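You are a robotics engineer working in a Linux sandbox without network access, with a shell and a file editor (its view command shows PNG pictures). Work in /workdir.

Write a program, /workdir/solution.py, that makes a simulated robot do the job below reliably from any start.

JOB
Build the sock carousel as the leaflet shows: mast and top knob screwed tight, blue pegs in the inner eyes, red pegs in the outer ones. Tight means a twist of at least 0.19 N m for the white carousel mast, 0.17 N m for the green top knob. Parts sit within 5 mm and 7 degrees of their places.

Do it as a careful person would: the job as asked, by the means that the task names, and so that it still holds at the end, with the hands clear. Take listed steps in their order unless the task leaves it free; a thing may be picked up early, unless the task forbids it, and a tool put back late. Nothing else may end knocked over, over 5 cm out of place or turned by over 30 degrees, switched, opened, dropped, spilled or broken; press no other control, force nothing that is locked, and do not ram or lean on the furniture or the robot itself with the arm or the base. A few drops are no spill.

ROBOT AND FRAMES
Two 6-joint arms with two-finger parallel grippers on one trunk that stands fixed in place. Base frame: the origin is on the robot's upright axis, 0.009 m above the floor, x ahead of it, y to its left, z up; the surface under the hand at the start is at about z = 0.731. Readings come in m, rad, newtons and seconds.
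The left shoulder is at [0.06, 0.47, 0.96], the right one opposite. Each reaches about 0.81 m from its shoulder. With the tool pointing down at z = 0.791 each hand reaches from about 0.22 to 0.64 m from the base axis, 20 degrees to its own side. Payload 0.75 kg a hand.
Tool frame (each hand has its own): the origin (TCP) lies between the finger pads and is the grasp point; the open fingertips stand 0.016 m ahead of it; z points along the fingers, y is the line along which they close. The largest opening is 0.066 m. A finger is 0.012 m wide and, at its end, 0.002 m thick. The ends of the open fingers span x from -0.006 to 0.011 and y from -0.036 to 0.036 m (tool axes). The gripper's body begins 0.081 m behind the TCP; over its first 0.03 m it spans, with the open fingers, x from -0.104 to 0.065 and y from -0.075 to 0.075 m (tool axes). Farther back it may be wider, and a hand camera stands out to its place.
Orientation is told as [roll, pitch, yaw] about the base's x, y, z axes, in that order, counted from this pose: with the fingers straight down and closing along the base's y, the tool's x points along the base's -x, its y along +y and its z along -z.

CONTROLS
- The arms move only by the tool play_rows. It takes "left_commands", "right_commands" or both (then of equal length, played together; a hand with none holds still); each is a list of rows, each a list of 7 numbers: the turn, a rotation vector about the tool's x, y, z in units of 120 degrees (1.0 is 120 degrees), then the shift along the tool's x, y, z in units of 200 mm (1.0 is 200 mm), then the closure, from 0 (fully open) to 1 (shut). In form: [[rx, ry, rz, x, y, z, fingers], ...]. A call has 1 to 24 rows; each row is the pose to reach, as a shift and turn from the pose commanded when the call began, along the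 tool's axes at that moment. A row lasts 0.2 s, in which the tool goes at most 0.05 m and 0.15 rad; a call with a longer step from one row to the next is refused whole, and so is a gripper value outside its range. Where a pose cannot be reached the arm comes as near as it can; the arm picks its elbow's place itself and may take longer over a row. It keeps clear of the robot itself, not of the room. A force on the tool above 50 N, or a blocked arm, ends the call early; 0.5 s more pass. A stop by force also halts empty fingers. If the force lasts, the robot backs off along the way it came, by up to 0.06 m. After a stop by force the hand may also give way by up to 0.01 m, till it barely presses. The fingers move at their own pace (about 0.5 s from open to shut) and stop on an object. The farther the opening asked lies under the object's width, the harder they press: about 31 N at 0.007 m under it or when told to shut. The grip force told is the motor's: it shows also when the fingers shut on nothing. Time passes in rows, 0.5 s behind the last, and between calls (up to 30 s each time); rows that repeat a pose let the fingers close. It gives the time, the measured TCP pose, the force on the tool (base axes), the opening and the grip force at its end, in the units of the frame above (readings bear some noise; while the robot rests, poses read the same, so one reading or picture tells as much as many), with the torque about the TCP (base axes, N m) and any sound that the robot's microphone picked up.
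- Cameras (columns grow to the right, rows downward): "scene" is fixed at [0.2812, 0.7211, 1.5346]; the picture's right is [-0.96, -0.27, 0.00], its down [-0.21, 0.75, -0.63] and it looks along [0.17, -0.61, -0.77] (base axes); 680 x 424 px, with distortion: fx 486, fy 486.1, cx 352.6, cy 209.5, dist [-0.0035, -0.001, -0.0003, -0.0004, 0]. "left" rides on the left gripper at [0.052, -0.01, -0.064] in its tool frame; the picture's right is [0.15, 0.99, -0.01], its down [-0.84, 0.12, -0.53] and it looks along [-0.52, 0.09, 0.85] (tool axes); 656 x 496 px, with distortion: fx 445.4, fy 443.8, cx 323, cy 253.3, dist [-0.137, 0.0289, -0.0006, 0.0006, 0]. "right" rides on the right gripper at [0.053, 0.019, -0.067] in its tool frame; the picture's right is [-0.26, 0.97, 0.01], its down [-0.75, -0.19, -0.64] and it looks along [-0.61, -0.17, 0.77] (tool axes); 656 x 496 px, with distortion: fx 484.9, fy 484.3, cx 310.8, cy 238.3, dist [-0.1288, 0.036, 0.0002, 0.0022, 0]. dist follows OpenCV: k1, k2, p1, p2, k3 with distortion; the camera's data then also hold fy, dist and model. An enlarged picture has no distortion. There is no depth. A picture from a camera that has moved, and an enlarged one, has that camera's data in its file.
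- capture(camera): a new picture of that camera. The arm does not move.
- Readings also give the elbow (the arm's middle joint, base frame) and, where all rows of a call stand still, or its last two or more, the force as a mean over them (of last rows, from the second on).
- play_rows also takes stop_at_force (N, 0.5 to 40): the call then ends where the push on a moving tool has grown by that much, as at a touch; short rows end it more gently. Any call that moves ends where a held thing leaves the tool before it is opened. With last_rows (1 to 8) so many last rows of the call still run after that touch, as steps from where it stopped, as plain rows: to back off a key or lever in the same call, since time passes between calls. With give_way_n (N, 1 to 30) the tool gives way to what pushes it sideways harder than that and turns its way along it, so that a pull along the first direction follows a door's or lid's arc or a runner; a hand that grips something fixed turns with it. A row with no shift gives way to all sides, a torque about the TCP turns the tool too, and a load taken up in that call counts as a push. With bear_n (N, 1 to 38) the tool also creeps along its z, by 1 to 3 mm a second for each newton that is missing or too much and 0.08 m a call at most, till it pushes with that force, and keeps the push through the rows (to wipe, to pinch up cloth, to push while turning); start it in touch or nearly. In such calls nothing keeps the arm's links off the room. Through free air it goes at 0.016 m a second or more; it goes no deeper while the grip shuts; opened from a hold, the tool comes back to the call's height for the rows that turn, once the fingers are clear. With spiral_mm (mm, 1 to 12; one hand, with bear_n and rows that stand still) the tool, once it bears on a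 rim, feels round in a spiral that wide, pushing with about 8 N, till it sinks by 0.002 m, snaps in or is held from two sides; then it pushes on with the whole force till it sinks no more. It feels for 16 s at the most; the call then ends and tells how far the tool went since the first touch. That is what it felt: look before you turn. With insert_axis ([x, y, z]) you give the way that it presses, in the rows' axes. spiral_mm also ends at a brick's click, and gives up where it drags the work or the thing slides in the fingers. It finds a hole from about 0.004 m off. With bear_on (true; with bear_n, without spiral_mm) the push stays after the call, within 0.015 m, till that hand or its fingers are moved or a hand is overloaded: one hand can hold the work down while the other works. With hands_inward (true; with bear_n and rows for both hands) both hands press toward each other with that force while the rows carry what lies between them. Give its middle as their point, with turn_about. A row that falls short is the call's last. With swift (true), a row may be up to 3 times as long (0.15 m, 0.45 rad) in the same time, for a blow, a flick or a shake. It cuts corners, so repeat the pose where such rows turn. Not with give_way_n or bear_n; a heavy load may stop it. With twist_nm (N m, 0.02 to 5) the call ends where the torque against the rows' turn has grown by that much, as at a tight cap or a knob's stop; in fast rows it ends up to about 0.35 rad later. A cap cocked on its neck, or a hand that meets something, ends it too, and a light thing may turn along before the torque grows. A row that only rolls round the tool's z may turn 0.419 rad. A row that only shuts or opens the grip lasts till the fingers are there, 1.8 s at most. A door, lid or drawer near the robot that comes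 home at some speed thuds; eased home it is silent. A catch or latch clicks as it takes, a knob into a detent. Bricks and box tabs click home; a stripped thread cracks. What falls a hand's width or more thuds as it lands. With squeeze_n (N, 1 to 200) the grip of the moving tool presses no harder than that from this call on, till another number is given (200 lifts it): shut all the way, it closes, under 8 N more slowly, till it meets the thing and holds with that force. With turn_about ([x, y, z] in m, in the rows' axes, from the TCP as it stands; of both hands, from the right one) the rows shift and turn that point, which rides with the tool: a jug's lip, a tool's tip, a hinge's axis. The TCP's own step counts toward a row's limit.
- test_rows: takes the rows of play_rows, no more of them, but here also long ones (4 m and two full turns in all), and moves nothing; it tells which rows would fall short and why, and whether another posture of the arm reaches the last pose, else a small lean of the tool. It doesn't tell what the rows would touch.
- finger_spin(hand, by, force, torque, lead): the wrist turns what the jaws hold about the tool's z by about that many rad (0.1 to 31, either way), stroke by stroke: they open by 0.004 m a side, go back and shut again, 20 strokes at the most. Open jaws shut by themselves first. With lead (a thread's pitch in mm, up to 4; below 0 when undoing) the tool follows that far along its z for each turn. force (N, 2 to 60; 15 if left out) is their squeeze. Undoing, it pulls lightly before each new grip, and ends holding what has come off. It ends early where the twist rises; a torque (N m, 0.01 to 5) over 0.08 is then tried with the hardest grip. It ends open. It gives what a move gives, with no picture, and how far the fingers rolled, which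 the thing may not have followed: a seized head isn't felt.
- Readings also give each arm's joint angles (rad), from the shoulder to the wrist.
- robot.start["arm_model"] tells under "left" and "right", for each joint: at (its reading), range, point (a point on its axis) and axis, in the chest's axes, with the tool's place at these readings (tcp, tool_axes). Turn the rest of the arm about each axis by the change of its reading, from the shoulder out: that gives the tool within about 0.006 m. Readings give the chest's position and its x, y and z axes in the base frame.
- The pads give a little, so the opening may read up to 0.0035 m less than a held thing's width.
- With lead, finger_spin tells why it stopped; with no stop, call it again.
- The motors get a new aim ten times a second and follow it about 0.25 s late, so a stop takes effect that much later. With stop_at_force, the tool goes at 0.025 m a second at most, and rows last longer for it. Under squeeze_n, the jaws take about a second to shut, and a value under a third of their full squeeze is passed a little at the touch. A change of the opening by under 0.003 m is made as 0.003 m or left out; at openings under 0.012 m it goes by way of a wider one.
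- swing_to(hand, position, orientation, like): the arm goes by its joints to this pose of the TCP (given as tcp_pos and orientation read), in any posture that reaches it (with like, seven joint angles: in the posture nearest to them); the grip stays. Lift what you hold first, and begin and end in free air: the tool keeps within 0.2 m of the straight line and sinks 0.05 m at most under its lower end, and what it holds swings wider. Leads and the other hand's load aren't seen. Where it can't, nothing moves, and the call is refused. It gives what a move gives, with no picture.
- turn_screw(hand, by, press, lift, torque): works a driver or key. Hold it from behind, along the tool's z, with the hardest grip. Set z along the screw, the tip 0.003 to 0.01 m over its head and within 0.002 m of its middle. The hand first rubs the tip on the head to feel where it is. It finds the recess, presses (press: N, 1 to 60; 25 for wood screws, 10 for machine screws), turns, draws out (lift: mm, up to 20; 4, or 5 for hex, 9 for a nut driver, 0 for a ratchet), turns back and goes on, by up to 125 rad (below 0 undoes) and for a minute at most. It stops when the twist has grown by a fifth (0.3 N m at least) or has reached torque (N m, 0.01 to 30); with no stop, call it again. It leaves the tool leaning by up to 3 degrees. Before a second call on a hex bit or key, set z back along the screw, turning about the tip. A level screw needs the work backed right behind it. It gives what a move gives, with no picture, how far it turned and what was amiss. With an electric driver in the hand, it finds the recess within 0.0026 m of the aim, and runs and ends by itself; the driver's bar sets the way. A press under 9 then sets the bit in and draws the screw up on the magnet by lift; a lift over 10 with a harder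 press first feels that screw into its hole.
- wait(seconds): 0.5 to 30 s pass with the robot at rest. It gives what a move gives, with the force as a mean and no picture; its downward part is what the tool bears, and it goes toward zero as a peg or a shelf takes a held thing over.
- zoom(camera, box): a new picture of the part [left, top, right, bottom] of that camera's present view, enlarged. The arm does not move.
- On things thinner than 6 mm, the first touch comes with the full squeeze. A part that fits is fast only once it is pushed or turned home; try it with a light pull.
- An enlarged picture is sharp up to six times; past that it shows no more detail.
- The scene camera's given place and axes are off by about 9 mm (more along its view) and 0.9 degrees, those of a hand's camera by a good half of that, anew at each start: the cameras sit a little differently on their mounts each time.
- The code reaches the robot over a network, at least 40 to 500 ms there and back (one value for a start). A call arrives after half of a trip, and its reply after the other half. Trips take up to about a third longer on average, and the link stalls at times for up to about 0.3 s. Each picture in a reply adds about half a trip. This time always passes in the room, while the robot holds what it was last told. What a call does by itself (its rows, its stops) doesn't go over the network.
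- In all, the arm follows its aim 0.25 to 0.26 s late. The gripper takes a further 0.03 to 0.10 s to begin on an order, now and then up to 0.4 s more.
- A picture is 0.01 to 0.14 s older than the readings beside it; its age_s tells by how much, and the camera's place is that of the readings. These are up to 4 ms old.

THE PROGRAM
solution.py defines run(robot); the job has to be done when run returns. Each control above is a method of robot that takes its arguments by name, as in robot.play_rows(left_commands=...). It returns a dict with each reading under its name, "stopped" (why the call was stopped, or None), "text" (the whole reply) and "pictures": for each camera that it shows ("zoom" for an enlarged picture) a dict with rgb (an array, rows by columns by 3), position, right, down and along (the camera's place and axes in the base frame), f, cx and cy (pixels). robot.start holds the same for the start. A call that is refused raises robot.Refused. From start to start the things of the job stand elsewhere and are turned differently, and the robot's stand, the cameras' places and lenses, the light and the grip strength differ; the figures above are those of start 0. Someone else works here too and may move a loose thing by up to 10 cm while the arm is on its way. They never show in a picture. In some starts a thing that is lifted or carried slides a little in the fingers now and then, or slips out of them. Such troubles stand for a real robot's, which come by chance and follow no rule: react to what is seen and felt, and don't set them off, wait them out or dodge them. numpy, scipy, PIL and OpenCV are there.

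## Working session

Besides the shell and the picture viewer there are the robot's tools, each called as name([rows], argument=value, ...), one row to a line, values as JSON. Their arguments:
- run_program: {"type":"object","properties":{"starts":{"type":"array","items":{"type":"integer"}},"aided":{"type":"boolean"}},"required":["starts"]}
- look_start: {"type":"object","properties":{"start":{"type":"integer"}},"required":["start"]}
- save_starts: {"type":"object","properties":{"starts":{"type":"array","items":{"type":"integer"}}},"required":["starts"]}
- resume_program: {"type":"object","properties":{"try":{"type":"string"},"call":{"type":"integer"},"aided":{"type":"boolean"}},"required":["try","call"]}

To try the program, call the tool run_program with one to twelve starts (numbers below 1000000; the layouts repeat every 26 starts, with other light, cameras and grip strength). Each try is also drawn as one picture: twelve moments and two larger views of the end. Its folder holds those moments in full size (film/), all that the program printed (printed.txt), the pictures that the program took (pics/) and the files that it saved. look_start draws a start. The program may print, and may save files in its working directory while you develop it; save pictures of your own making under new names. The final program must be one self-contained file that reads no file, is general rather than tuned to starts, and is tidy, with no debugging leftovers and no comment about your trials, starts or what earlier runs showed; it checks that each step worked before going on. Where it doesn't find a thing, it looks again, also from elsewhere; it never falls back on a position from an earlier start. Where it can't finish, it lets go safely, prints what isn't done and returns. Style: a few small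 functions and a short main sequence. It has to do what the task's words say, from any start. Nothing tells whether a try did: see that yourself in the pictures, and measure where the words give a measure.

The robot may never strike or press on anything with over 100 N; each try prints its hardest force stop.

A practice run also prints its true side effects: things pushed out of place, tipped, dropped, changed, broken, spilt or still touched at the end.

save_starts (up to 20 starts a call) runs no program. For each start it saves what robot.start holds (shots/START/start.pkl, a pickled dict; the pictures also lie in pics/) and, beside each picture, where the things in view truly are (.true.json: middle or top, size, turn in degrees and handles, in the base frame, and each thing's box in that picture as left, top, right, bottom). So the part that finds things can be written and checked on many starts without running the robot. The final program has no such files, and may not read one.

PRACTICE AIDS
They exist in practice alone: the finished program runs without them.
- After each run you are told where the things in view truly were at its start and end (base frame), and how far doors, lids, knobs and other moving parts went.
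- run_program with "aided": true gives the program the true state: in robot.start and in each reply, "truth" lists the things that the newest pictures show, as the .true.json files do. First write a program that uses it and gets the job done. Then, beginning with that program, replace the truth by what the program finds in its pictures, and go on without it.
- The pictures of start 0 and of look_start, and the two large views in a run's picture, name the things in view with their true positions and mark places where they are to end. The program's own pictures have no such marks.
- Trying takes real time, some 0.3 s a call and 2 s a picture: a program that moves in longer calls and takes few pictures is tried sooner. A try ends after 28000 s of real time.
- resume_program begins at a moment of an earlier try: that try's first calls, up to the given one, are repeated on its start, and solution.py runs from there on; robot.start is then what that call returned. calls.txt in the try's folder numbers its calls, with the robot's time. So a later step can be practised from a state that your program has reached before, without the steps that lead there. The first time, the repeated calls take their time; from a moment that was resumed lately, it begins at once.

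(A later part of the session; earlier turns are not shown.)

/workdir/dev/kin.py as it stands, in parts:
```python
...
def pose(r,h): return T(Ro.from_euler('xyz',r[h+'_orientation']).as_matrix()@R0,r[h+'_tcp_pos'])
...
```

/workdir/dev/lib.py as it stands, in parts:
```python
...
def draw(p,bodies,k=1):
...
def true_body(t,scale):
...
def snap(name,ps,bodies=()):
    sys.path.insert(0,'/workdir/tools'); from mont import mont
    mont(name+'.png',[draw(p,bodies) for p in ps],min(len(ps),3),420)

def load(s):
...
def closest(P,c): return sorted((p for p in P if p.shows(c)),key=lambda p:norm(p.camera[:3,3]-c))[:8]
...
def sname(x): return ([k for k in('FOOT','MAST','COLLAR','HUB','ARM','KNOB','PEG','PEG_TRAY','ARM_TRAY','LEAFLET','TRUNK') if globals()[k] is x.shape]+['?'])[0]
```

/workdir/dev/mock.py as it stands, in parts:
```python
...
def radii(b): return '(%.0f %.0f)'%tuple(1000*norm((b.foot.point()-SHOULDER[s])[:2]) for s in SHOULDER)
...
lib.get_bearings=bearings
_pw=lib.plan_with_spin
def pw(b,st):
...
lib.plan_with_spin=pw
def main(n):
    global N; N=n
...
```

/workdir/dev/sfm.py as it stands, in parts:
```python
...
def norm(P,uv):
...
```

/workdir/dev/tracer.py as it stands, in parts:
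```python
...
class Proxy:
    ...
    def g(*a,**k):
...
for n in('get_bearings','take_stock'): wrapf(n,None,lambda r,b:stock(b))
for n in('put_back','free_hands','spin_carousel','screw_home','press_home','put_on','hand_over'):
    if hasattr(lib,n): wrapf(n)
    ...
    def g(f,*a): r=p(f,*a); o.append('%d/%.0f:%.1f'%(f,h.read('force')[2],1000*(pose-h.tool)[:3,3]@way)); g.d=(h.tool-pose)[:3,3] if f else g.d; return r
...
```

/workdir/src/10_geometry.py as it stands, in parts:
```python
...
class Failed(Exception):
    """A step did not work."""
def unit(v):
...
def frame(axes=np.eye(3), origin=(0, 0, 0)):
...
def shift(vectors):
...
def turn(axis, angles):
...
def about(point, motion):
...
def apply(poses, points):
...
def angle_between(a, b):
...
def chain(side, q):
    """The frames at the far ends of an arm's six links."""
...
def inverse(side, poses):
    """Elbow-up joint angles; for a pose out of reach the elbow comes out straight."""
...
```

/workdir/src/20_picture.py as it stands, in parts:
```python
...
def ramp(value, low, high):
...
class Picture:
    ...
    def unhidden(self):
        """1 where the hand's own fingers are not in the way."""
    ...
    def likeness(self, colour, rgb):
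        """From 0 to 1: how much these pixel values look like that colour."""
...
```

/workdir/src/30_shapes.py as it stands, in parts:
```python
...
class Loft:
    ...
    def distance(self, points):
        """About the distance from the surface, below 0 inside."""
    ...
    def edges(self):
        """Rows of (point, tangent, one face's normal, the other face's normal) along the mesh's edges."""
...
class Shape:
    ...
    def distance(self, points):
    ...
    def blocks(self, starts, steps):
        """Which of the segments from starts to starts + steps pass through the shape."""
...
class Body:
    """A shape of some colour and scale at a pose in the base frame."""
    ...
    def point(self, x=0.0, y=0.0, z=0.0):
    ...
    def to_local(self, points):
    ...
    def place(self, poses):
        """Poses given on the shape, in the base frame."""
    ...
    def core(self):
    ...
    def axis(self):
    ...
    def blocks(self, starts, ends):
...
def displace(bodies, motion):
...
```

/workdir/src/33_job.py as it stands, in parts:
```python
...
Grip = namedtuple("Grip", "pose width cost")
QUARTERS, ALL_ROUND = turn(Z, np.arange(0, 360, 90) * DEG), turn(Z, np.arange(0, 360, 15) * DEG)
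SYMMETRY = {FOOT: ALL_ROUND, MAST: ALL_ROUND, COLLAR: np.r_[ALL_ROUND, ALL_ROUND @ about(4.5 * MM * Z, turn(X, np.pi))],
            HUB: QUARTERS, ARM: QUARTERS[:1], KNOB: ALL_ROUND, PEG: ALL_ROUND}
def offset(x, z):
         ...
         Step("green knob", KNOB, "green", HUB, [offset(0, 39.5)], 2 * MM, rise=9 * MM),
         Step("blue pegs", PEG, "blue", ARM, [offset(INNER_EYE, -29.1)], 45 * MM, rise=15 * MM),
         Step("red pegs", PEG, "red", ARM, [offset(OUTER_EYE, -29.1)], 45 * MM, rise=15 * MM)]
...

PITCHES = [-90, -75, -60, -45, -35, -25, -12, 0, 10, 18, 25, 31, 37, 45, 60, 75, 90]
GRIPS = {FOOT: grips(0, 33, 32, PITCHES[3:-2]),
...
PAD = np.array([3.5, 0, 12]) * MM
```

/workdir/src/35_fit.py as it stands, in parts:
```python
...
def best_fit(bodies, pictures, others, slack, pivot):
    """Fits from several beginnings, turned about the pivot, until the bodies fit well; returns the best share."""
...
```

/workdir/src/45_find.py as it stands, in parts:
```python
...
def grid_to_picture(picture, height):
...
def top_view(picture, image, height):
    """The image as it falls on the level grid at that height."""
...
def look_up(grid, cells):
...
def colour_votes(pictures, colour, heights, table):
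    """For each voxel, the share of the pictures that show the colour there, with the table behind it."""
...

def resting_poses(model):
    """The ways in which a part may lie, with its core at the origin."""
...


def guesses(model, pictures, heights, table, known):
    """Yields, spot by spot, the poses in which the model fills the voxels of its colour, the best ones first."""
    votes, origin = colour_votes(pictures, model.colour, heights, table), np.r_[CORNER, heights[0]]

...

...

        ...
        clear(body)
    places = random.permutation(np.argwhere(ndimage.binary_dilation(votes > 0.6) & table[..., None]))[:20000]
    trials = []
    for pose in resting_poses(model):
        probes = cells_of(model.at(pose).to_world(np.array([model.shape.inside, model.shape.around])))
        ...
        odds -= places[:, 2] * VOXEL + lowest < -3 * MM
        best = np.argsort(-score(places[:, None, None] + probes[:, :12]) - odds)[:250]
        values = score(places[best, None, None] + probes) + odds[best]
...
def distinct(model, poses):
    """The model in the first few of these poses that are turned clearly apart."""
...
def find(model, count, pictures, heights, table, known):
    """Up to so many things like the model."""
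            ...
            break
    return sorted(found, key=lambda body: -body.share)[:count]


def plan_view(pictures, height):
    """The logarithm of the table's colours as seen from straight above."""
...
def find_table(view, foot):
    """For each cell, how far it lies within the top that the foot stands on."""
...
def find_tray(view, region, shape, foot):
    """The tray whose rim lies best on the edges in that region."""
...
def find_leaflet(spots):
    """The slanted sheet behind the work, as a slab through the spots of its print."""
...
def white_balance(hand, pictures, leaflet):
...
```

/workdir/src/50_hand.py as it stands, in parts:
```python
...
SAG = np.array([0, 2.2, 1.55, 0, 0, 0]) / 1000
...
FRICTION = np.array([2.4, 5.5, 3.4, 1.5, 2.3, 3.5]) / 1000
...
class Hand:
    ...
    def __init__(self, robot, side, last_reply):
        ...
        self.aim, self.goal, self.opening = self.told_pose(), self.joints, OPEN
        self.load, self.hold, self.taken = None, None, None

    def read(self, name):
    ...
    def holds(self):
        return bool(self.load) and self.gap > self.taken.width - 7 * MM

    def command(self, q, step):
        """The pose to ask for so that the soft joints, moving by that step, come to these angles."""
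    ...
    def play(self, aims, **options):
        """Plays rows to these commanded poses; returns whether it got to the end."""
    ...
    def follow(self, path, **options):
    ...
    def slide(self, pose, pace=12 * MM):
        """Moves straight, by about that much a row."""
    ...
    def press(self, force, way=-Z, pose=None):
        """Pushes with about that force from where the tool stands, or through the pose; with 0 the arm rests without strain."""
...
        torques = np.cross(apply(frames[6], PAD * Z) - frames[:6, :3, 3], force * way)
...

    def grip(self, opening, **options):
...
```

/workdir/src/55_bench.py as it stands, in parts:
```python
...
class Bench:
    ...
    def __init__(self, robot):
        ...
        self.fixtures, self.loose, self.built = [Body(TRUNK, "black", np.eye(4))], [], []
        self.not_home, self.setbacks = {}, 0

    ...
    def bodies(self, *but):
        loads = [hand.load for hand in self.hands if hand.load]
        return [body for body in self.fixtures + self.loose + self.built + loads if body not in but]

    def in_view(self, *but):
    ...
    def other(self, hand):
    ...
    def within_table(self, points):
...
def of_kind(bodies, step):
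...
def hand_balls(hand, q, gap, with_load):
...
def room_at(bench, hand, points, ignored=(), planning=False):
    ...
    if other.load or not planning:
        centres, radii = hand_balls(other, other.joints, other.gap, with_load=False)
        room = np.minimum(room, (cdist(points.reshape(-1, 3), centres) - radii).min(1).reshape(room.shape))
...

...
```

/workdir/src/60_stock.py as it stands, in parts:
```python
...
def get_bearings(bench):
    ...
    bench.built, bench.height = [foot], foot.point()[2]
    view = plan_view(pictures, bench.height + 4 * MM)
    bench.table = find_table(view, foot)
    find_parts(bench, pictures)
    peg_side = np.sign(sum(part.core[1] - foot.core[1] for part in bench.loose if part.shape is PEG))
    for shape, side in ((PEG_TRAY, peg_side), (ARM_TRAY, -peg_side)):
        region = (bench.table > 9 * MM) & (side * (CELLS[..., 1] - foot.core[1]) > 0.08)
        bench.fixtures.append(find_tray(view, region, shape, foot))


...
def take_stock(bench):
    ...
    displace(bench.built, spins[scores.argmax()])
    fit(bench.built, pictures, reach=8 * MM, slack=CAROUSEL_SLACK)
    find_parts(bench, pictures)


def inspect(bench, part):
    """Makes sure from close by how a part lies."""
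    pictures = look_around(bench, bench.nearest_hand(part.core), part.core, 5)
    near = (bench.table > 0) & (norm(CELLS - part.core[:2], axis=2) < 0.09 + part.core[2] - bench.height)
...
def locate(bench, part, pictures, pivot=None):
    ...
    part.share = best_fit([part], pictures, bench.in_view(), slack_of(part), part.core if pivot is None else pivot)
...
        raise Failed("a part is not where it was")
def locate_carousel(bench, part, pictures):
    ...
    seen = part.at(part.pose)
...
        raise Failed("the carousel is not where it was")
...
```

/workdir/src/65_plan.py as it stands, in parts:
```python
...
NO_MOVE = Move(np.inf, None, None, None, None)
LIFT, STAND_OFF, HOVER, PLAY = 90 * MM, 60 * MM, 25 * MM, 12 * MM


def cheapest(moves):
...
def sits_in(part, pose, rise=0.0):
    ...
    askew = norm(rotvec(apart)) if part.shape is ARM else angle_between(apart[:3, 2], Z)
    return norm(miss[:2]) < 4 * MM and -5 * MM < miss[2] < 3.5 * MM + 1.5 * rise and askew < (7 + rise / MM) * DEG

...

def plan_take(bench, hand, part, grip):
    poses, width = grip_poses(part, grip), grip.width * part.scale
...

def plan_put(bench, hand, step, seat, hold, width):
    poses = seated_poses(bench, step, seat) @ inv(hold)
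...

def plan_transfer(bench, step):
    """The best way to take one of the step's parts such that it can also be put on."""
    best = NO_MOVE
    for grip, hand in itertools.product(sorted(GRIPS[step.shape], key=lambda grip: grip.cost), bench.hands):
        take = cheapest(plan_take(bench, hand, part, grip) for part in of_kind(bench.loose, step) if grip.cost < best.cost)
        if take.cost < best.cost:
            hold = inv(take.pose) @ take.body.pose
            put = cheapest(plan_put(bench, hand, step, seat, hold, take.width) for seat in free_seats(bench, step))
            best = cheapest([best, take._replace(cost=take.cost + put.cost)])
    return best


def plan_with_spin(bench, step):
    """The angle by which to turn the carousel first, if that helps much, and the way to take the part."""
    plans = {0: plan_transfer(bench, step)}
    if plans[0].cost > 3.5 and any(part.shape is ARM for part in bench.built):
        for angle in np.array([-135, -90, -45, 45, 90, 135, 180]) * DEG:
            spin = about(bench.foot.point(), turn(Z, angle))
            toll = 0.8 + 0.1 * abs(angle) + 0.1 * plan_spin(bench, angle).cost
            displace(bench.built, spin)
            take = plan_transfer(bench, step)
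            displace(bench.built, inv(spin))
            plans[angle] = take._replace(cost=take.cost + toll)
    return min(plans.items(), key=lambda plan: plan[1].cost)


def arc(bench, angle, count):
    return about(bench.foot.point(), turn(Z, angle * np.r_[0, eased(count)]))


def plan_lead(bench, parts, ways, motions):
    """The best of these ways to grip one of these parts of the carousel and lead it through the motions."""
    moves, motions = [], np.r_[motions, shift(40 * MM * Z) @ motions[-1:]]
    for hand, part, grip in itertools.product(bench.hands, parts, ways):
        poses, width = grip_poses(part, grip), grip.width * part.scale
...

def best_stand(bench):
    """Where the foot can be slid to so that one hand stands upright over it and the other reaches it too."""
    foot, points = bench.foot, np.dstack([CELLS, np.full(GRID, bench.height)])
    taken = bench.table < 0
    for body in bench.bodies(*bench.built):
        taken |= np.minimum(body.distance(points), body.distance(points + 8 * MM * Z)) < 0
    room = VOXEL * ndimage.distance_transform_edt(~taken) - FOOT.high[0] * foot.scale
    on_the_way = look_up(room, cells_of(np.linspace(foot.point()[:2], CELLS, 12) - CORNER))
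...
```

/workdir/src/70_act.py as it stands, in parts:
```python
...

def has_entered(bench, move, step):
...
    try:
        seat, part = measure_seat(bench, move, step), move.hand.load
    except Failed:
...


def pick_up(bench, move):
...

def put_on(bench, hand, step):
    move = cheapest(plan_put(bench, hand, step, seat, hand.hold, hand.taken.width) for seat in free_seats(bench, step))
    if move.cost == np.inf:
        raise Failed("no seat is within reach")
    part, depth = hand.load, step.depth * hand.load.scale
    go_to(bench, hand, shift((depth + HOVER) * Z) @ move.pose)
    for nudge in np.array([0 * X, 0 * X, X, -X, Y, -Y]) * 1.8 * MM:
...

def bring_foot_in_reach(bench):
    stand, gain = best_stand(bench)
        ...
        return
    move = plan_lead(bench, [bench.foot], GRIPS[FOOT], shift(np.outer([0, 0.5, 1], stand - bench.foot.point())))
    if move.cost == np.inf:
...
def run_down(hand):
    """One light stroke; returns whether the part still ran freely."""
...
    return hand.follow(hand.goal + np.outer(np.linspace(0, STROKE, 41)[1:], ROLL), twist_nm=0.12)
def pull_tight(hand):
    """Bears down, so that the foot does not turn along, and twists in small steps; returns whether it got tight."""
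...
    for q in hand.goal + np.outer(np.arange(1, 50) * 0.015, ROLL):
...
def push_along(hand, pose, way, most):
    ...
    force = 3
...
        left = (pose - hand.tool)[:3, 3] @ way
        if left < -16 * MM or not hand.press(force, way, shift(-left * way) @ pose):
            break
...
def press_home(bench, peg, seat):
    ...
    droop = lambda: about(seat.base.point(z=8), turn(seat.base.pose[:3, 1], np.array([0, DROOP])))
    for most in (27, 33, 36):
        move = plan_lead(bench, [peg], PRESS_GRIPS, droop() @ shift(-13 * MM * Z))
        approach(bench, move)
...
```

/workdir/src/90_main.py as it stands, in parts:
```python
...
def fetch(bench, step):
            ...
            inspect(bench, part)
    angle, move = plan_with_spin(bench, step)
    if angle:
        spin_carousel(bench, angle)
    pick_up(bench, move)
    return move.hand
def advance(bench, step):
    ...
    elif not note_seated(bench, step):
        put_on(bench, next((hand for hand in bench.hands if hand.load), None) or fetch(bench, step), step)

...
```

View /workdir/runs/036_start12/film.png

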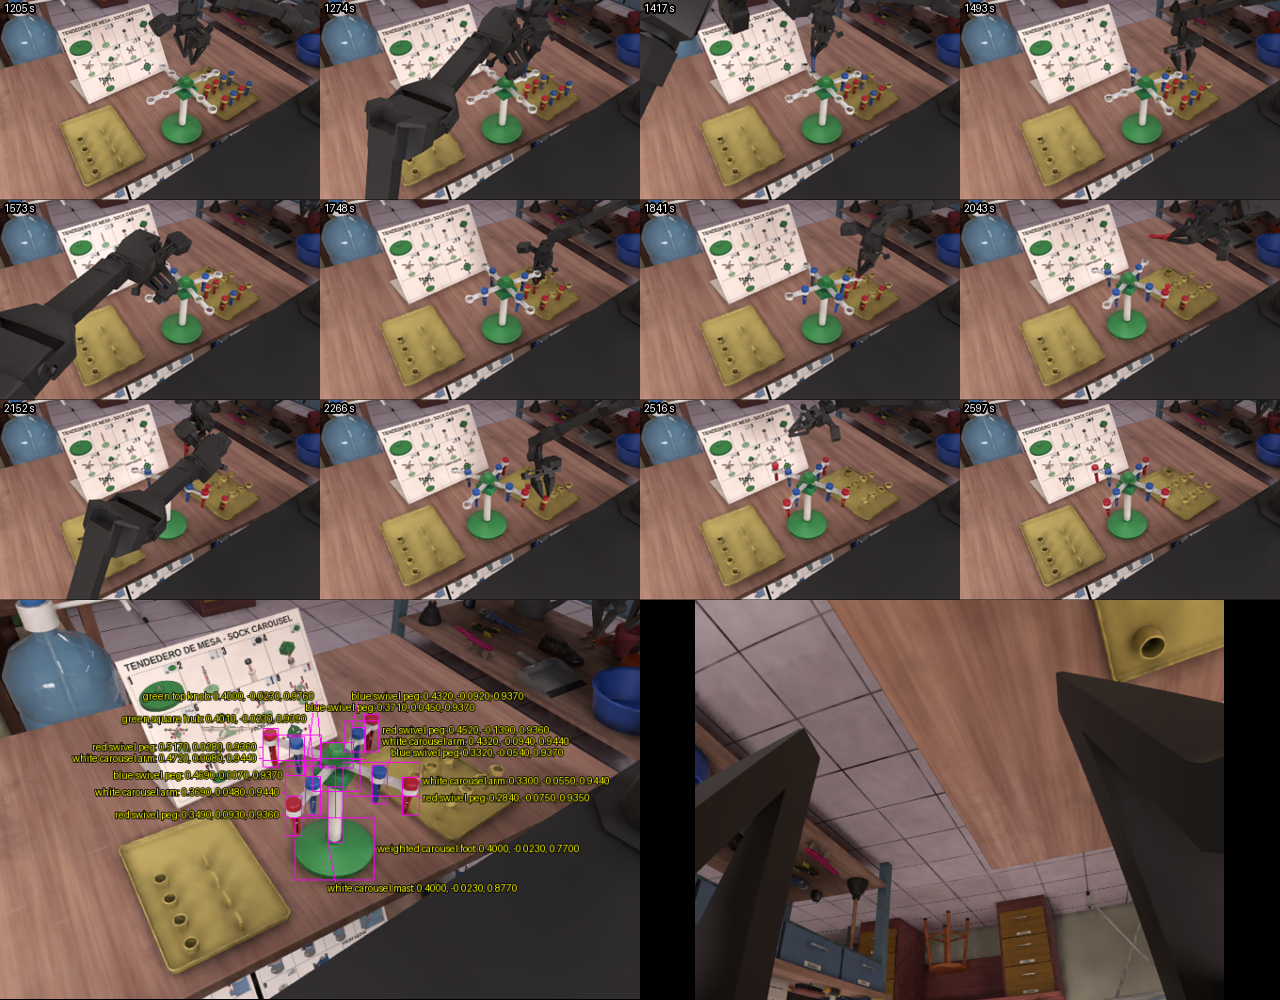

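```bash
cd /workdir
python - <<'EOF'
import sys,re; sys.path.insert(0,'/workdir/tools'); from ed import *
p='/workdir/src/33_job.py'; s=open(p).read(); open(p,'w').write(s.replace('49 * MM, rise=11 * MM','45 * MM, rise=15 * MM'))
sub('65_','3.5 * MM + 2 * rise','3.5 * MM + 1.5 * rise')
sub('50_','COMPLIANCE = np.array([28, 4.6, 5.4, 15.6, 33, 120]) / 1000','STIFFNESS = np.array([43, 265, 227, 78, 37, 10])')
sub('50_','''        goal = self.goal = self.joints if pose is None else inverse(self.side, pose)
        frames = np.array([shift(SHOULDER[self.side]), *chain(self.side, goal)])
        torques = np.cross(apply(frames[6], PAD * Z) - frames[:6, :3, 3], force * way)
        self.trim = COMPLIANCE * np.einsum("ni,nij,nj->n", torques, frames[:6, :3, :3], JOINT_AXES)
        return self.follow([goal] * 2)
''','''        before, self.goal = [self.joints] * 2 if pose is None else inverse(self.side, shift([-MM * way, 0 * way]) @ pose)
        frames = np.array([shift(SHOULDER[self.side]), *chain(self.side, self.goal)])
        torques = np.cross(apply(frames[6], PAD * Z) - frames[:6, :3, 3], force * way)
        self.trim = np.einsum("ni,nij,nj->n", torques, frames[:6, :3, :3], JOINT_AXES) / STIFFNESS
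        return self.play([self.command(self.goal, self.goal - before)] * 2)
''')
sub('50_','from where the tool stands, or should; with','from where the tool stands, or through the pose; with')
sub('70_','hand.press(9)','hand.press(11)'); sub('70_','hand.press(20)','hand.press(24)')
sub('70_','for most in (30, 36, 39)','for most in (27, 33, 36)')
sub('70_','''    while force <= most:
''','''    while force <= most and norm(hand.read("force")) < 43:
''')
sub('70_','if left < -12 * MM or','if left < -16 * MM or')
fn('has_entered','''
def has_entered(bench, move, step):
    """In doubt a part is drawn back, but not a peg: the eye grips it, and it would pull the carousel over."""
    try:
        seat, part = measure_seat(bench, move, step), move.hand.load
    except Failed:
        return step.shape is PEG
    aside, left = norm(part.to_local(entry(seat, step, part))[:2]), (part.pose - resting_pose(seat, step, part))[2, 3]
    return aside < (8 if step.shape is PEG else 3.5) * MM and left < max(3.5 * MM, 0.45 * step.depth)
''')
sub('60_','''    if fit([seen], pictures, bench.in_view(part), 2 * MM, (0.003, 0.01, 0.03, 0.002, 0.002, 0.001, 0)).share < 0.45:''','''    if best_fit([seen], pictures, bench.in_view(part), (0.003, 0.015, 0.03, 0.002, 0.002, 0.001, 0), part.point()) < 0.4:''')
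sub('60_','if part.share < 0.45:','if part.share < 0.4:')
EOF
cat > /tmp/m8.py <<'EOF'
import sys; sys.path[:0]=['/workdir/dev','/workdir/tools']
from lib import *
from mont import mont
s=int(sys.argv[1]); H,P,spots,tr=load(s); known,trays,T=pickle.load(open(f'cache/k{s}','rb')); lf=find_leaflet(spots)
for h in H: white_balance(h,P,lf[0])
foot=known[3]; z=foot.point()[2]; t=[t for t in tr if 'mast' in t['name']][0]; print(t['centre'],t['tilt'],[h.colour_cast for h in H])
model=Body(MAST,'white',np.eye(4),foot.scale)
for poses in itertools.islice(guesses(model,P,z+np.arange(0,.15,VOXEL),T>0,lf+[foot]),6):
    B=distinct(model,poses); near=closest(P,B[0].core)
    print([(np.round(b.point(z=96)*1000),round(b.axis[2],2),'%.2f %.0f'%fit([b],near,lf+[foot],5*MM)) for b in B[:3]])
tb=true_body(t,foot.scale); near=closest(P,tb.core); print(fit([tb],near,lf+[foot],5*MM))
mont('view/a.png',[draw(p,[tb]) for p in near[:6]],3,450)
EOF
OMP_NUM_THREADS=1 python /tmp/m8.py 8
```

```text
[0.582, -0.309, 0.837] 0 [array([-0.  , -0.13], dtype=float32), array([-0.01, -0.14], dtype=float32)]
[(array([ 588., -300.,  843.]), np.float64(1.0), '0.81 715')]
[(array([702., -89., 773.]), np.float64(0.03), '0.23 -67'), (array([ 706., -138.,  773.]), np.float64(-0.2), '0.00 -79'), (array([ 682., -145.,  785.]), np.float64(0.24), '0.08 -146')]
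[(array([446., 297., 767.]), np.float64(0.03), '0.19 -199'), (array([457., 231., 767.]), np.float64(-0.2), '0.14 -315')]
[(array([382., 204., 767.]), np.float64(-0.2), '0.16 -328'), (array([374., 255., 770.]), np.float64(0.03), '0.18 -199')]
[(array([421., 235., 767.]), np.float64(-0.2), '0.12 -225'), (array([407., 291., 767.]), np.float64(-0.2), '0.24 -235'), (array([438., 262., 767.]), np.float64(-0.2), '0.08 -404')]
[(array([692., -75., 785.]), np.float64(0.24), '0.00 0'), (array([ 706., -132.,  773.]), np.float64(-0.2), '0.00 -42'), (array([707., -86., 776.]), np.float64(-0.2), '0.00 -22')]
Match(share=np.float64(0.8087431693989071), count=np.float64(697.4000000000001))
```

View /workdir/view/a.png

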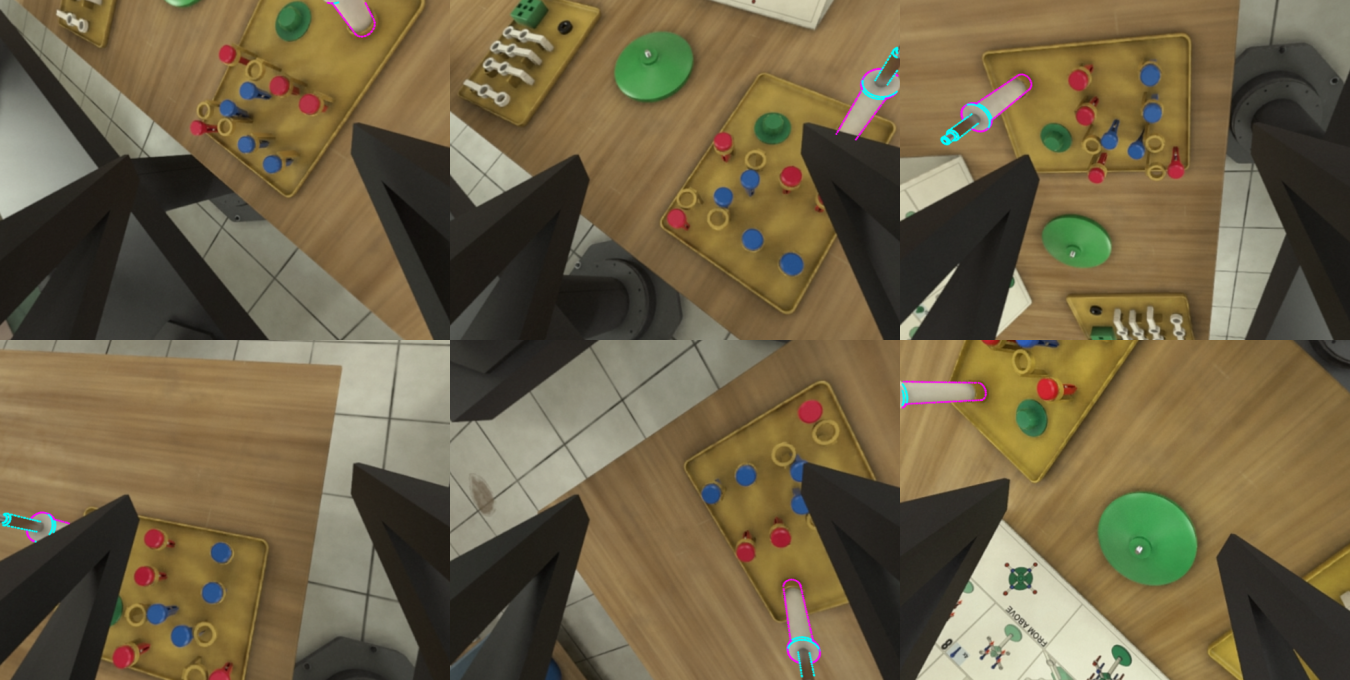

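```bash
cd /workdir && OMP_NUM_THREADS=1 python dev/findtest.py 8; sed -i 's/T>0,lf+\[foot\]),6)/T>0,lf+trays+[foot]),3)/; s/fit(\[b\],near,lf+\[foot\],5\*MM)) for b in B\[:3\]/fit([b],near,lf+trays+[foot],5*MM),b.point(z=96)) for b in B[:3]/' /tmp/m8.py;  OMP_NUM_THREADS=1 python /tmp/m8.py 8
```

```text
8 foot 0.89 scale 0.998 4s | hub 93/5/0 6s |knob 100/3/1 4s |llar 82/4/0 3s |mast 90/4/0 5s | arm 92/4/5 90/4/4 87/4/5 84/5/1 11s | peg 86/3/0 84/5/1 86/4/6 84/5/1 6s | peg 91/3/0 80/3/0 81/5/0 75/4/1 7s
[0.582, -0.309, 0.837] 0 [array([-0.  , -0.13], dtype=float32), array([-0.01, -0.14], dtype=float32)]
[(array([702., -92., 773.]), np.float64(0.03), '0.00 -76', array([ 0.7 , -0.09,  0.77])), (array([ 709., -138.,  770.]), np.float64(-0.2), '0.00 -57', array([ 0.71, -0.14,  0.77])), (array([ 685., -148.,  785.]), np.float64(0.24), '0.02 -119', array([ 0.69, -0.15,  0.79]))]
[(array([ 585., -300.,  843.]), np.float64(1.0), '0.90 715', array([ 0.59, -0.3 ,  0.84]))]
[(array([457., 228., 767.]), np.float64(-0.2), '0.16 -339', array([0.46, 0.23, 0.77])), (array([444., 294., 773.]), np.float64(-0.2), '0.21 -206', array([0.44, 0.3 , 0.77])), (array([472., 238., 782.]), np.float64(0.24), '0.13 -244', array([0.47, 0.23, 0.78]))]
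Match(share=np.float64(0.8087431693989071), count=np.float64(696.4000000000001))
```

```bash
cd /workdir && cat > /tmp/m8.py <<'EOF'
import sys; sys.path[:0]=['/workdir/dev','/workdir/tools']
from lib import *
from mont import mont
O=[]
for s in (8,0,3,5,9,11):
    H,P,spots,tr=load(s); known,trays,T=pickle.load(open(f'cache/k{s}','rb')); lf=find_leaflet(spots)
    for h in H: white_balance(h,P,lf[0])
    foot=known[3]; z=foot.point()[2]
    v=np.uint8(np.clip(np.exp(plan_view(P,z+.004))-8,0,255))[...,::-1].copy()
    V=colour_votes(P,'white',z+np.arange(0,.15,VOXEL),T>0); cells=np.argwhere(V>.6); keep=lf[0].distance(np.r_[CORNER,z]+cells*VOXEL)>.004; c=cells[keep]
    print(s,len(c)); v[c[:,0],c[:,1]]=(255,0,255); v[abs(T)<.004]=(0,255,0); v[lf[0].distance(np.dstack([CELLS,np.full(GRID,z)]))<0]=(255,0,0)
    O.append(v[::-1,::-1])
mont('view/a.png',O,2,640)
EOF
OMP_NUM_THREADS=1 python /tmp/m8.py
```

```text
8 20229
0 20566
3 30157
5 31714
9 14869
11 33018
```

View /workdir/view/a.png

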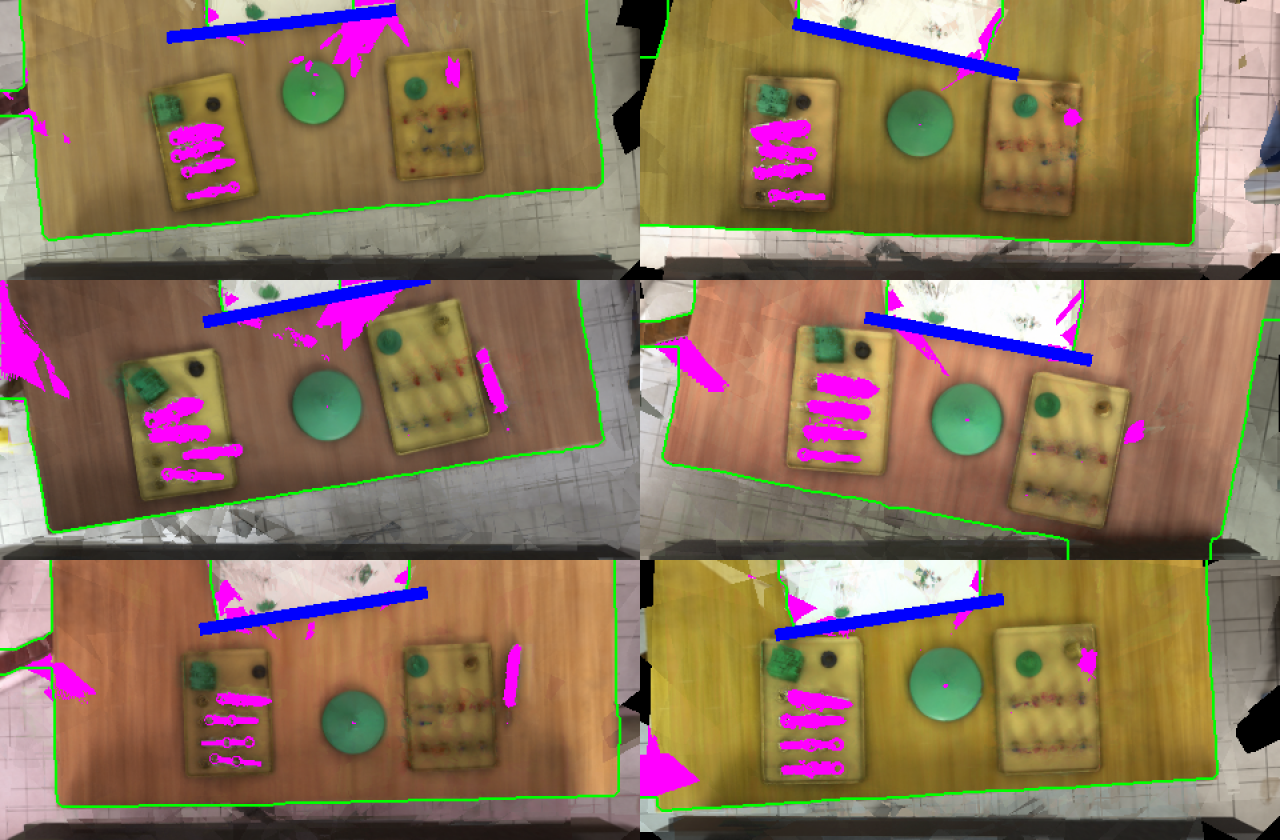

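```bash
cd /workdir && python - <<'EOF'
import sys,re; sys.path.insert(0,'/workdir/tools'); from ed import *
fn('colour_votes','''
def colour_votes(pictures, colour, heights, table, sheets):
    """For each voxel, the share of the pictures that show the colour there, with the table and no sheet behind it."""
    masks, floor = [], np.c_[CELLS[table], np.full(table.sum(), heights[0])]
    for p in pictures:
        alike, behind = p.likeness(colour, p.rgb), np.float32(table)
        for sheet in sheets:
            behind[table] *= ~sheet.blocks(floor, p.camera[:3, 3])
        votes = alike * cv2.warpPerspective(behind, grid_to_picture(p, heights[0]), p.size)
        masks.append(np.float32(np.dstack([votes, votes + 1 - alike]) * p.unhidden()[..., None]))
    sums = (sum(top_view(p, mask, height) for p, mask in zip(pictures, masks)) for height in heights)
    return np.dstack([total[..., 0] / np.maximum(total[..., 1], 3) for total in sums])
''')
sub('45_','''    votes, origin = colour_votes(pictures, model.colour, heights, table), np''','''    sheets = [body for body in known if body.shape is LEAFLET and body.colour == model.colour]
    votes, origin = colour_votes(pictures, model.colour, heights, table, sheets), np''')
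sub('45_','[:20000]','[:30000]')
sub('45_','- odds)[:250]','- odds)[:250 + 2000 * (abs(pose[2, 2] * pose[0, 0]) > 0.9999)]')
EOF
cat > /tmp/m9.py <<'EOF'
import sys; sys.path[:0]=['/workdir/dev','/workdir/tools']
from lib import *
for s in map(int,sys.argv[1:]):
    H,P,spots,tr=load(s); known,trays,T=pickle.load(open(f'cache/k{s}','rb')); lf=find_leaflet(spots)
    for h in H: white_balance(h,P,lf[0])
    foot=known[3]; z=foot.point()[2]; t=[t for t in tr if 'mast' in t['name']][0]; o=''
    for k in range(2):
        t0=time.time(); B=find(Body(MAST,'white',np.eye(4),foot.scale),1,P,z+np.arange(0,.15,VOXEL),T>0,lf+[foot])
        o+=' %s %.0fs'%([(round(b.share,2),round(1000*norm(b.point(z=96)-t['centre']))) for b in B],time.time()-t0)
    print(s,o.replace('np.float64',''))
EOF
(OMP_NUM_THREADS=1 python /tmp/m9.py 0 1 2 3 4 5 6 & OMP_NUM_THREADS=1 python /tmp/m9.py 7 8 9 10 11 12 36; wait)
```

```text
7  [((0.79), 3)] 6s [((0.79), 3)] 6s
8  [((0.82), 9)] 5s [((0.82), 9)] 5s
9  [((0.74), 6)] 5s [((0.74), 6)] 5s
10  [((0.88), 4)] 6s [((0.88), 4)] 6s
11  [((0.96), 1)] 6s [((0.96), 1)] 6s
12  [((0.87), 4)] 6s [((0.87), 4)] 6s
36  [((0.86), 3)] 6s [((0.86), 3)] 6s
0  [((0.63), 7)] 6s [((0.63), 7)] 6s
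1  [((0.83), 3)] 6s [((0.83), 3)] 6s
2  [((0.93), 1)] 6s [((0.93), 1)] 6s
3  [((0.84), 5)] 6s [((0.84), 5)] 6s
4  [((0.79), 2)] 6s [((0.79), 2)] 6s
5  [((0.97), 3)] 6s [((0.97), 3)] 6s
6  [((0.95), 6)] 6s [((0.95), 6)] 6s
```

```bash
cd /workdir && cp -r src /tmp/src_before_handover && python - <<'EOF'
import sys,re; sys.path.insert(0,'/workdir/tools'); from ed import *
p='/workdir/src/33_job.py'; s=open(p).read(); a=s.index('PITCHES = '); b=s.index('PAD = ')
s=s[:a]+'''STEEP, FLAT, UNDER = [-45, -35, -25, -12, 0, 10, 18, 25, 31, 37, 45], [-105, -90, -75, -60, 60, 75, 90, 105], [*range(120, 250, 20)]
GRIPS = {MAST: grips(0, 128, 34, STEEP) + grips(0, 100, 25.2, FLAT + [-125, -45, 45, 125]) + grips(0, 65, 25.2, FLAT, cost=1.5),
         COLLAR: grips(0, 7, 32, STEEP + FLAT),
         HUB: grips(0, 15, 58, STEEP + FLAT + UNDER),
         ARM: grips(2, 29, 12, STEEP + FLAT) + grips(2, 29, 12, STEEP + FLAT, QUARTERS[2:3], 0.7)
         + grips(0, 8, 12, UNDER, QUARTERS, 2) + grips(26, 26.5, 10.5, (-30, 0, 30), ROLLED, 4) + grips(82, 26.5, 10.5, (-30, 0, 30), ROLLED, 6),
         KNOB: grips(0, 12, 29, STEEP + FLAT) + grips(0, 1.5, 54, FLAT + UNDER, cost=2),
         PEG: grips(0, 66.5, 23.6, STEEP + FLAT) + grips(0, 55, 17, FLAT + UNDER, cost=1.5) + grips(0, 22, 9, FLAT + UNDER, cost=3)}
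DRAG_GRIPS = grips(0, 33, 32, STEEP + [60])
SPIN_GRIPS = grips(26, 25, 12, (-15, 0, 15), QUARTERS[::2])
PRESS_GRIPS = grips(0, 67.5, 23.6, STEEP)
'''+s[b:]
s=s.replace('''SYMMETRY = {''','''ROLLED = [turn(X, roll * DEG) @ way for roll in range(0, 360, 90) for way in QUARTERS[::2]]
SYMMETRY = {''')
open(p,'w').write(s)
fn('grips','''
def grips(x, z, width, pitches, turns=QUARTERS[:1], cost=0.0):
    """Grips across the part's y at that point. At a pitch above 0 the camera looks from lower down and sees more."""
    return [Grip(offset(x, z) @ turned @ turn(Y, -pitch * DEG) @ frame(DOWN), width * MM,
                 cost + abs(pitch - 10) / 60 + ramp(-pitch, 0, 30)) for pitch in pitches for turned in turns]
''')
sub('70_','GRIPS[FOOT]','DRAG_GRIPS')
# hand: width instead of taken
sub('50_','self.load, self.hold, self.taken = None, None, None','self.load, self.hold, self.width = None, None, None')
sub('50_','self.taken.width','self.width')
sub('55_','hand_balls(other, other.joints,','hand_balls(other, other.goal,')
fn('plan_take','''
def plan_take(bench, hand, part, grip, lift=LIFT):
    poses, width = grip_poses(part, grip), grip.width * part.scale
    way = [poses @ shift(-STAND_OFF * k * Z) for k in (1, 0.4, 0)] + [shift(lift * k * Z) @ poses for k in (0.4, 1)]
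    costs = effort(bench, hand, np.stack(way, -3), min(width + PLAY, OPEN)) + 3 * abs(poses[:, 2, 1]) + grip.cost
    return Move(costs.min(), hand, part, poses[costs.argmin()], width)
''')
fn('plan_put','''
def plan_put(bench, hand, step, hold, width):
    moves = []
    for seat in free_seats(bench, step):
        poses = seated_poses(bench, step, seat) @ inv(hold)
        way = [shift(height * Z) @ poses for height in (step.depth + HOVER + 10 * MM, step.depth / 2, 0)]
        costs = effort(bench, hand, np.stack(way + [poses @ shift(-STAND_OFF * 0.7 * Z)], -3), min(width + PLAY * 0.7, OPEN))
        costs += 1.5 * ramp(bench.within_table(seat.base.place(seat.pose)[:3, 3]), 0.03, 0)
        moves.append(Move(costs.min(), hand, seat, poses[costs.argmin()], width))
    return cheapest(moves)


def cost_of_putting(bench, hand, step, part, grip):
    hold = inv(grip_poses(part, grip)[0]) @ part.pose
    return min(plan_put(bench, hand, step, hold, grip.width * part.scale).cost, HAND_OVER)
''')
fn('plan_transfer','''
def plan_transfer(bench, step):
    """The best way to take one of the step's parts such that it can also be put on."""
    best = NO_MOVE
    for grip, hand in itertools.product(sorted(GRIPS[step.shape], key=lambda grip: grip.cost), bench.hands):
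        take = cheapest(plan_take(bench, hand, part, grip) for part in of_kind(bench.loose, step) if grip.cost < best.cost)
        if take.cost < best.cost:
            best = cheapest([best, take._replace(cost=take.cost + cost_of_putting(bench, hand, step, take.body, grip))])
    return best


def plan_hand_over(bench, giver, step):
    """Where the giver is to hold its load, and how the other hand is to take it there."""
    taker, part, before = bench.other(giver), giver.load, (giver.goal, giver.load.pose)
    places = random.uniform([0.25, -0.2, bench.height + 0.12], [0.55, 0.2, bench.height + 0.38], (4000, 3))
    poses = frame(Rotation.from_quat(random.normal(size=(4000, 4))).as_matrix(), places)
    costs = effort(bench, giver, np.stack([poses, poses @ shift(-STAND_OFF * Z)], 1), OPEN)
    costs += 9 * ramp(room_at(bench, giver, apply(poses @ giver.hold, part.shape.around[:30]), planning=True).min(1), 0.04, 0.02)
    costs += 3 * ramp(bench.within_table(places), 0.1, 0) + random.uniform(0, 1, len(poses))
    ways = [grip._replace(cost=grip.cost + cost_of_putting(bench, taker, step, part, grip)) for grip in GRIPS[part.shape]]
    best, offer = NO_MOVE, None
    for k in costs.argsort()[:min(40, np.sum(costs < 5))]:
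        giver.goal, part.pose = inverse(giver.side, poses[k]), poses[k] @ giver.hold
        take = cheapest(plan_take(bench, taker, part, grip, lift=0) for grip in ways if grip.cost < best.cost)
        if take.cost < best.cost:
            best, offer = take, poses[k]
    giver.goal, part.pose = before
    if offer is None:
        raise Failed("the part cannot be brought to a seat")
    return offer, best
''')
fn('plan_with_spin','''
def best_spin(bench, plan):
    """The angle by which to turn the carousel first, if that makes the planned move much easier."""
    costs = {0: plan().cost}
    if costs[0] > 3.5 and any(part.shape is ARM for part in bench.built):
        for angle in np.array([-135, -90, -45, 45, 90, 135, 180]) * DEG:
            spin = about(bench.foot.point(), turn(Z, angle))
            costs[angle] = 0.8 + 0.1 * abs(angle) + 0.1 * plan_spin(bench, angle).cost
            displace(bench.built, spin)
            costs[angle] += plan().cost
            displace(bench.built, inv(spin))
    return min(costs, key=costs.get)
''')
sub('65_','itertools.product(bench.hands, parts, ways)','itertools.product([hand for hand in bench.hands if not hand.load], parts, ways)')
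sub('65_','''PLAY = 90 * MM, 60 * MM, 25 * MM, 12 * MM
''','''PLAY = 90 * MM, 60 * MM, 25 * MM, 12 * MM
HAND_OVER = 12
''')
sub('65_','''def best_stand(bench):''','''def free_floor(bench, *but):
    """For each cell, how far it is from the table's edge and from all that stands there."""
    points, taken = np.dstack([CELLS, np.full(GRID, bench.height)]), bench.table < 0
    for body in bench.bodies(*but):
        taken |= np.minimum(body.distance(points), body.distance(points + 8 * MM * Z)) < 0
    return VOXEL * ndimage.distance_transform_edt(~taken)


def plan_put_down(bench, hand):
    """The tool's pose with its load at rest on a free spot of the table."""
    part, room = hand.load, free_floor(bench, hand.load)
    rests = turn(Z, random.uniform(0, 7, 5000)) @ random.choice(list(tippings(part)), 5000)
    lowest = apply(rests, part.shape.edges[::20, 0] * part.scale)[..., 2].min(1)
    cells = random.choice(np.argwhere(room > 0.035), 5000)
    poses = shift(np.c_[CORNER + VOXEL * cells, bench.height - lowest]) @ rests @ inv(hand.hold)
    costs = effort(bench, hand, np.stack([shift(LIFT * Z) @ poses, poses, poses @ shift(-STAND_OFF * Z)], 1), OPEN)
    costs += 3 * ramp(look_up(room, cells), 0.1, 0.035) + 5 * abs(poses[:, 1, 3]) - 3 * rests[:, 2, 2] ** 99
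    if costs.min() == np.inf:
        raise Failed("there is no place to put the part down")
    return poses[costs.argmin()]


def best_stand(bench):''')
sub('65_','''    taken = bench.table < 0
    for body in bench.bodies(*bench.built):
        taken |= np.minimum(body.distance(points), body.distance(points + 8 * MM * Z)) < 0
    room = VOXEL * ndimage.distance_transform_edt(~taken) - FOOT''','''    room = free_floor(bench, *bench.built) - FOOT''')
fn('resting_poses','''
def tippings(model):
    """The ways in which a part may lie, with its core at the origin."""
    for up in unit(np.array(RESTS[model.shape], float)):
        yield turn(unit(np.cross(up, Z) + 1e-6 * X), angle_between(up, Z)) @ shift(-model.shape.core * model.scale)


def templates(model):
    """The poses in which a part is sought, each with the number of places to try it at."""
    for tipped in tippings(model):
        if abs(tipped[2, 2]) > 0.999 and model.shape not in (HUB, ARM):
            yield tipped, 2500
        else:
            yield from ((pose, 250) for pose in turn(Z, np.arange(0, 360, 7.5) * DEG) @ tipped)
''')
sub('45_','for pose in resting_poses(model):','for pose, count in templates(model):')
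sub('45_','[:250 + 2000 * (abs(pose[2, 2] * pose[0, 0]) > 0.9999)]','[:count]')
fn('pick_up','''
def take(bench, move):
    hand = move.hand
    approach(bench, move)
    hold = inv(hand.tool) @ move.body.pose
    shut_on(hand, move.width)
    hand.load, hand.hold, hand.width = move.body, hold, move.width


def pick_up(bench, move):
    take(bench, move)
    bench.loose.remove(move.body)
    move.hand.slide(shift(LIFT * Z) @ move.hand.tool)
    check_load(bench, move.hand)


def hand_over(bench, giver, step):
    offer, move = plan_hand_over(bench, giver, step)
    go_to(bench, giver, offer)
    giver.load.pose = offer @ giver.hold
    take(bench, move)
    let_go(giver)
    check_load(bench, move.hand)
''')
fn('put_back','''
def put_down(bench, hand):
    pose = plan_put_down(bench, hand)
    go_to(bench, hand, shift(LIFT * Z) @ pose)
    lower(hand, pose)
    hand.load.pose = hand.tool @ hand.hold
    bench.loose.append(hand.load)
    let_go(hand)
''')
sub('70_','''def put_on(bench, hand, step):
    move = cheapest(plan_put(bench, hand, step, seat, hand.hold, hand.taken.width) for seat in free_seats(bench, step))
    if move.cost == np.inf:
        raise Failed("no seat is within reach")
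    part, depth = hand.load, step.depth * hand.load.scale
''','''def choose_seat(bench, hand, step):
    """The move that puts the hand's load on; where there is none, the other hand takes the load over."""
    for _ in range(3):
        move = turn_to_suit(bench, lambda: plan_put(bench, hand, step, hand.hold, hand.width))
        if move.cost < np.inf:
            return move
        hand_over(bench, hand, step)
        hand = bench.other(hand)
    raise Failed("no seat is within reach")


def put_on(bench, move, step):
    hand, part, depth = move.hand, move.hand.load, step.depth * bench.foot.scale
''')
sub('70_','''def bring_foot_in_reach''','''def turn_to_suit(bench, plan):
    """Turns the carousel where that helps the move much; returns the move."""
    angle = best_spin(bench, plan)
    if angle:
        spin_carousel(bench, angle)
    return plan()


def bring_foot_in_reach''')
sub('70_','move = plan_lead(bench, [peg], PRESS_GRIPS, droop() @ shift(-13 * MM * Z))','move = turn_to_suit(bench, lambda: plan_lead(bench, [peg], PRESS_GRIPS, droop() @ shift(-15 * MM * Z)))')
sub('90_','''    angle, move = plan_with_spin(bench, step)
    if angle:
        spin_carousel(bench, angle)
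''','''    move = turn_to_suit(bench, lambda: plan_transfer(bench, step))
''')
sub('90_','''        put_on(bench, next((hand for hand in bench.hands if hand.load), None) or fetch(bench, step), step)''','''        holder = next((hand for hand in bench.hands if hand.load), None) or fetch(bench, step)
        put_on(bench, choose_seat(bench, holder, step), step)''')
sub('90_','put_back','put_down')
# trays and raised part in take_stock
sub('60_','''    view = plan_view(pictures, bench.height + 4 * MM)
    bench.table = find_table(view, foot)
''','''    bench.table = find_table(plan_view(pictures, bench.height + 4 * MM), foot)
''')
sub('60_','''        region = (bench.table > 9 * MM) & (side * (CELLS[..., 1] - foot.core[1]) > 0.08)
        bench.fixtures.append(find_tray(view, region, shape, foot))
''','''        bench.tray_regions[shape] = (bench.table > 9 * MM) & (side * (CELLS[..., 1] - foot.core[1]) > 0.08)
    find_trays(bench, pictures)


def find_trays(bench, pictures):
    view = plan_view(pictures, bench.height + 4 * MM)
    bench.trays = [find_tray(view, region, shape, bench.foot) for shape, region in bench.tray_regions.items()]
''')
sub('60_','''slack=CAROUSEL_SLACK)
    find_parts''','''slack=CAROUSEL_SLACK)
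    for part in list(bench.not_home):
        if fit([part.at(part.pose)], pictures, bench.bodies(part), 8 * MM).share < 0.3:
            bench.built.remove(part)
            del bench.not_home[part]
    find_trays(bench, pictures)
    find_parts''')
sub('55_','''        self.not_home, self.setbacks = {}, 0''','''        self.trays, self.tray_regions = [], {}
        self.not_home, self.setbacks = {}, 0''')
sub('55_','self.fixtures + self.loose','self.fixtures + self.trays + self.loose')
sub('dev/tracer.py',"'put_back'","'put_down'")
s=open('/workdir/dev/mock.py').read(); a=s.index('_pw=lib'); b=s.index('def main')
s=s[:a]+'''_tk,_sp=lib.take,lib.spin_carousel
def tk(b,m):
    if m.body and m.body.shape is MAST: print(radii(b),end=' ')
    if m.cost<np.inf: g=inv(m.pose)@m.body.pose; print('%s:%s%.0f/%.1f'%(sname(m.body)[0].lower() if m.body.shape is not PEG else m.body.colour[0],m.hand.side[0].upper(),np.arctan2(-g[0,2],-g[2,2])/DEG,m.cost),end=' ',flush=True)
    _tk(b,m)
def sp(b,a): print('SPIN%.0f'%(a/DEG),end=' '); _sp(b,a)
lib.take,lib.spin_carousel=tk,sp
'''+s[b:]
open('/workdir/dev/mock.py','w').write(s)
EOF
(OMP_NUM_THREADS=1 python dev/mock.py 12 0 2 & OMP_NUM_THREADS=1 python dev/mock.py 10 3 8; wait)
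```

```text
10 (522 648) (490 575) m:R10/0.2 12 (727 605) [look 5] (607 500) m:R75/1.8 c:L10/0.6 c:L25/0.9 h:R18/1.1 h:R10/0.5 a:L10/0.5 a:L10/0.6 a:L37/1.1 a:L10/0.7 a:L-0/1.0 a:L18/1.6 k:L10/0.2 b:R10/0.1 b:R18/0.5 b:R31/0.7 SPIN45 a:L37/1.3 a:L25/1.7 k:L25/0.7 b:R45/1.1 b:R10/0.1 [look 5] r:R10/0.1 b:R18/0.4 r:R18/0.4 b:R10/0.5 r:R37/1.3 b:R25/0.5 r:R60/1.5 r:R10/0.1 r:R31/0.6 | sim 1514 calls 714 pics 211 cpu 31
3 (633 607) [look 5] (504 620) m:R45/2.3 r:R31/0.7 c:L10/0.3 h:L10/0.6 r:R-0/1.9 a:L10/0.4 | sim 1731 calls 788 pics 241 cpu 39
0 (559 693) (493 577) m:R10/0.1 a:L10/0.6 a:L10/0.6 a:L10/1.3 c:L10/0.5 k:R31/0.8 h:L10/0.3 a:L10/0.5 a:L10/0.7 a:L10/0.7 b:R18/0.3 a:L10/1.3 k:R18/0.5 b:R25/0.6 b:R10/0.1 b:R45/1.0 b:R10/0.3 b:R31/0.8 SPIN-135 b:R10/0.4 b:R37/1.0 r:R10/0.1 r:R45/1.1 r:R10/0.2 r:L31/0.7 r:R25/2.1 r:R75/2.4 r:R37/1.0 r:R37/2.4 | sim 1720 calls 777 pics 241 cpu 42
8 (662 679) (505 606) m:R18/0.3 | sim 1600 calls 744 pics 227 cpu 35
2 (673 757) (517 639) m:R31/0.5 c:L10/0.5 h:L10/0.2 a:L10/0.6 a:L10/0.7 c:L10/0.3 h:L10/0.4 a:L10/0.7 a:L10/1.3 a:L10/0.6 k:R25/0.6 a:L10/0.8 b:R10/0.2 a:L10/0.8 a:L10/1.2 b:R18/0.5 k:R37/0.8 b:R37/0.9 b:R18/0.4 b:R45/1.1 b:R37/0.8 r:R18/0.4 b:R45/1.0 r:R45/1.0 r:R10/1.6 SPIN-135 b:R18/0.5 r:R60/1.8 | sim 1484 calls 702 pics 200 cpu 31
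r:R10/0.2 r:R60/1.7 r:R25/2.0 r:R75/3.1 | sim 1648 calls 752 pics 224 cpu 40
```

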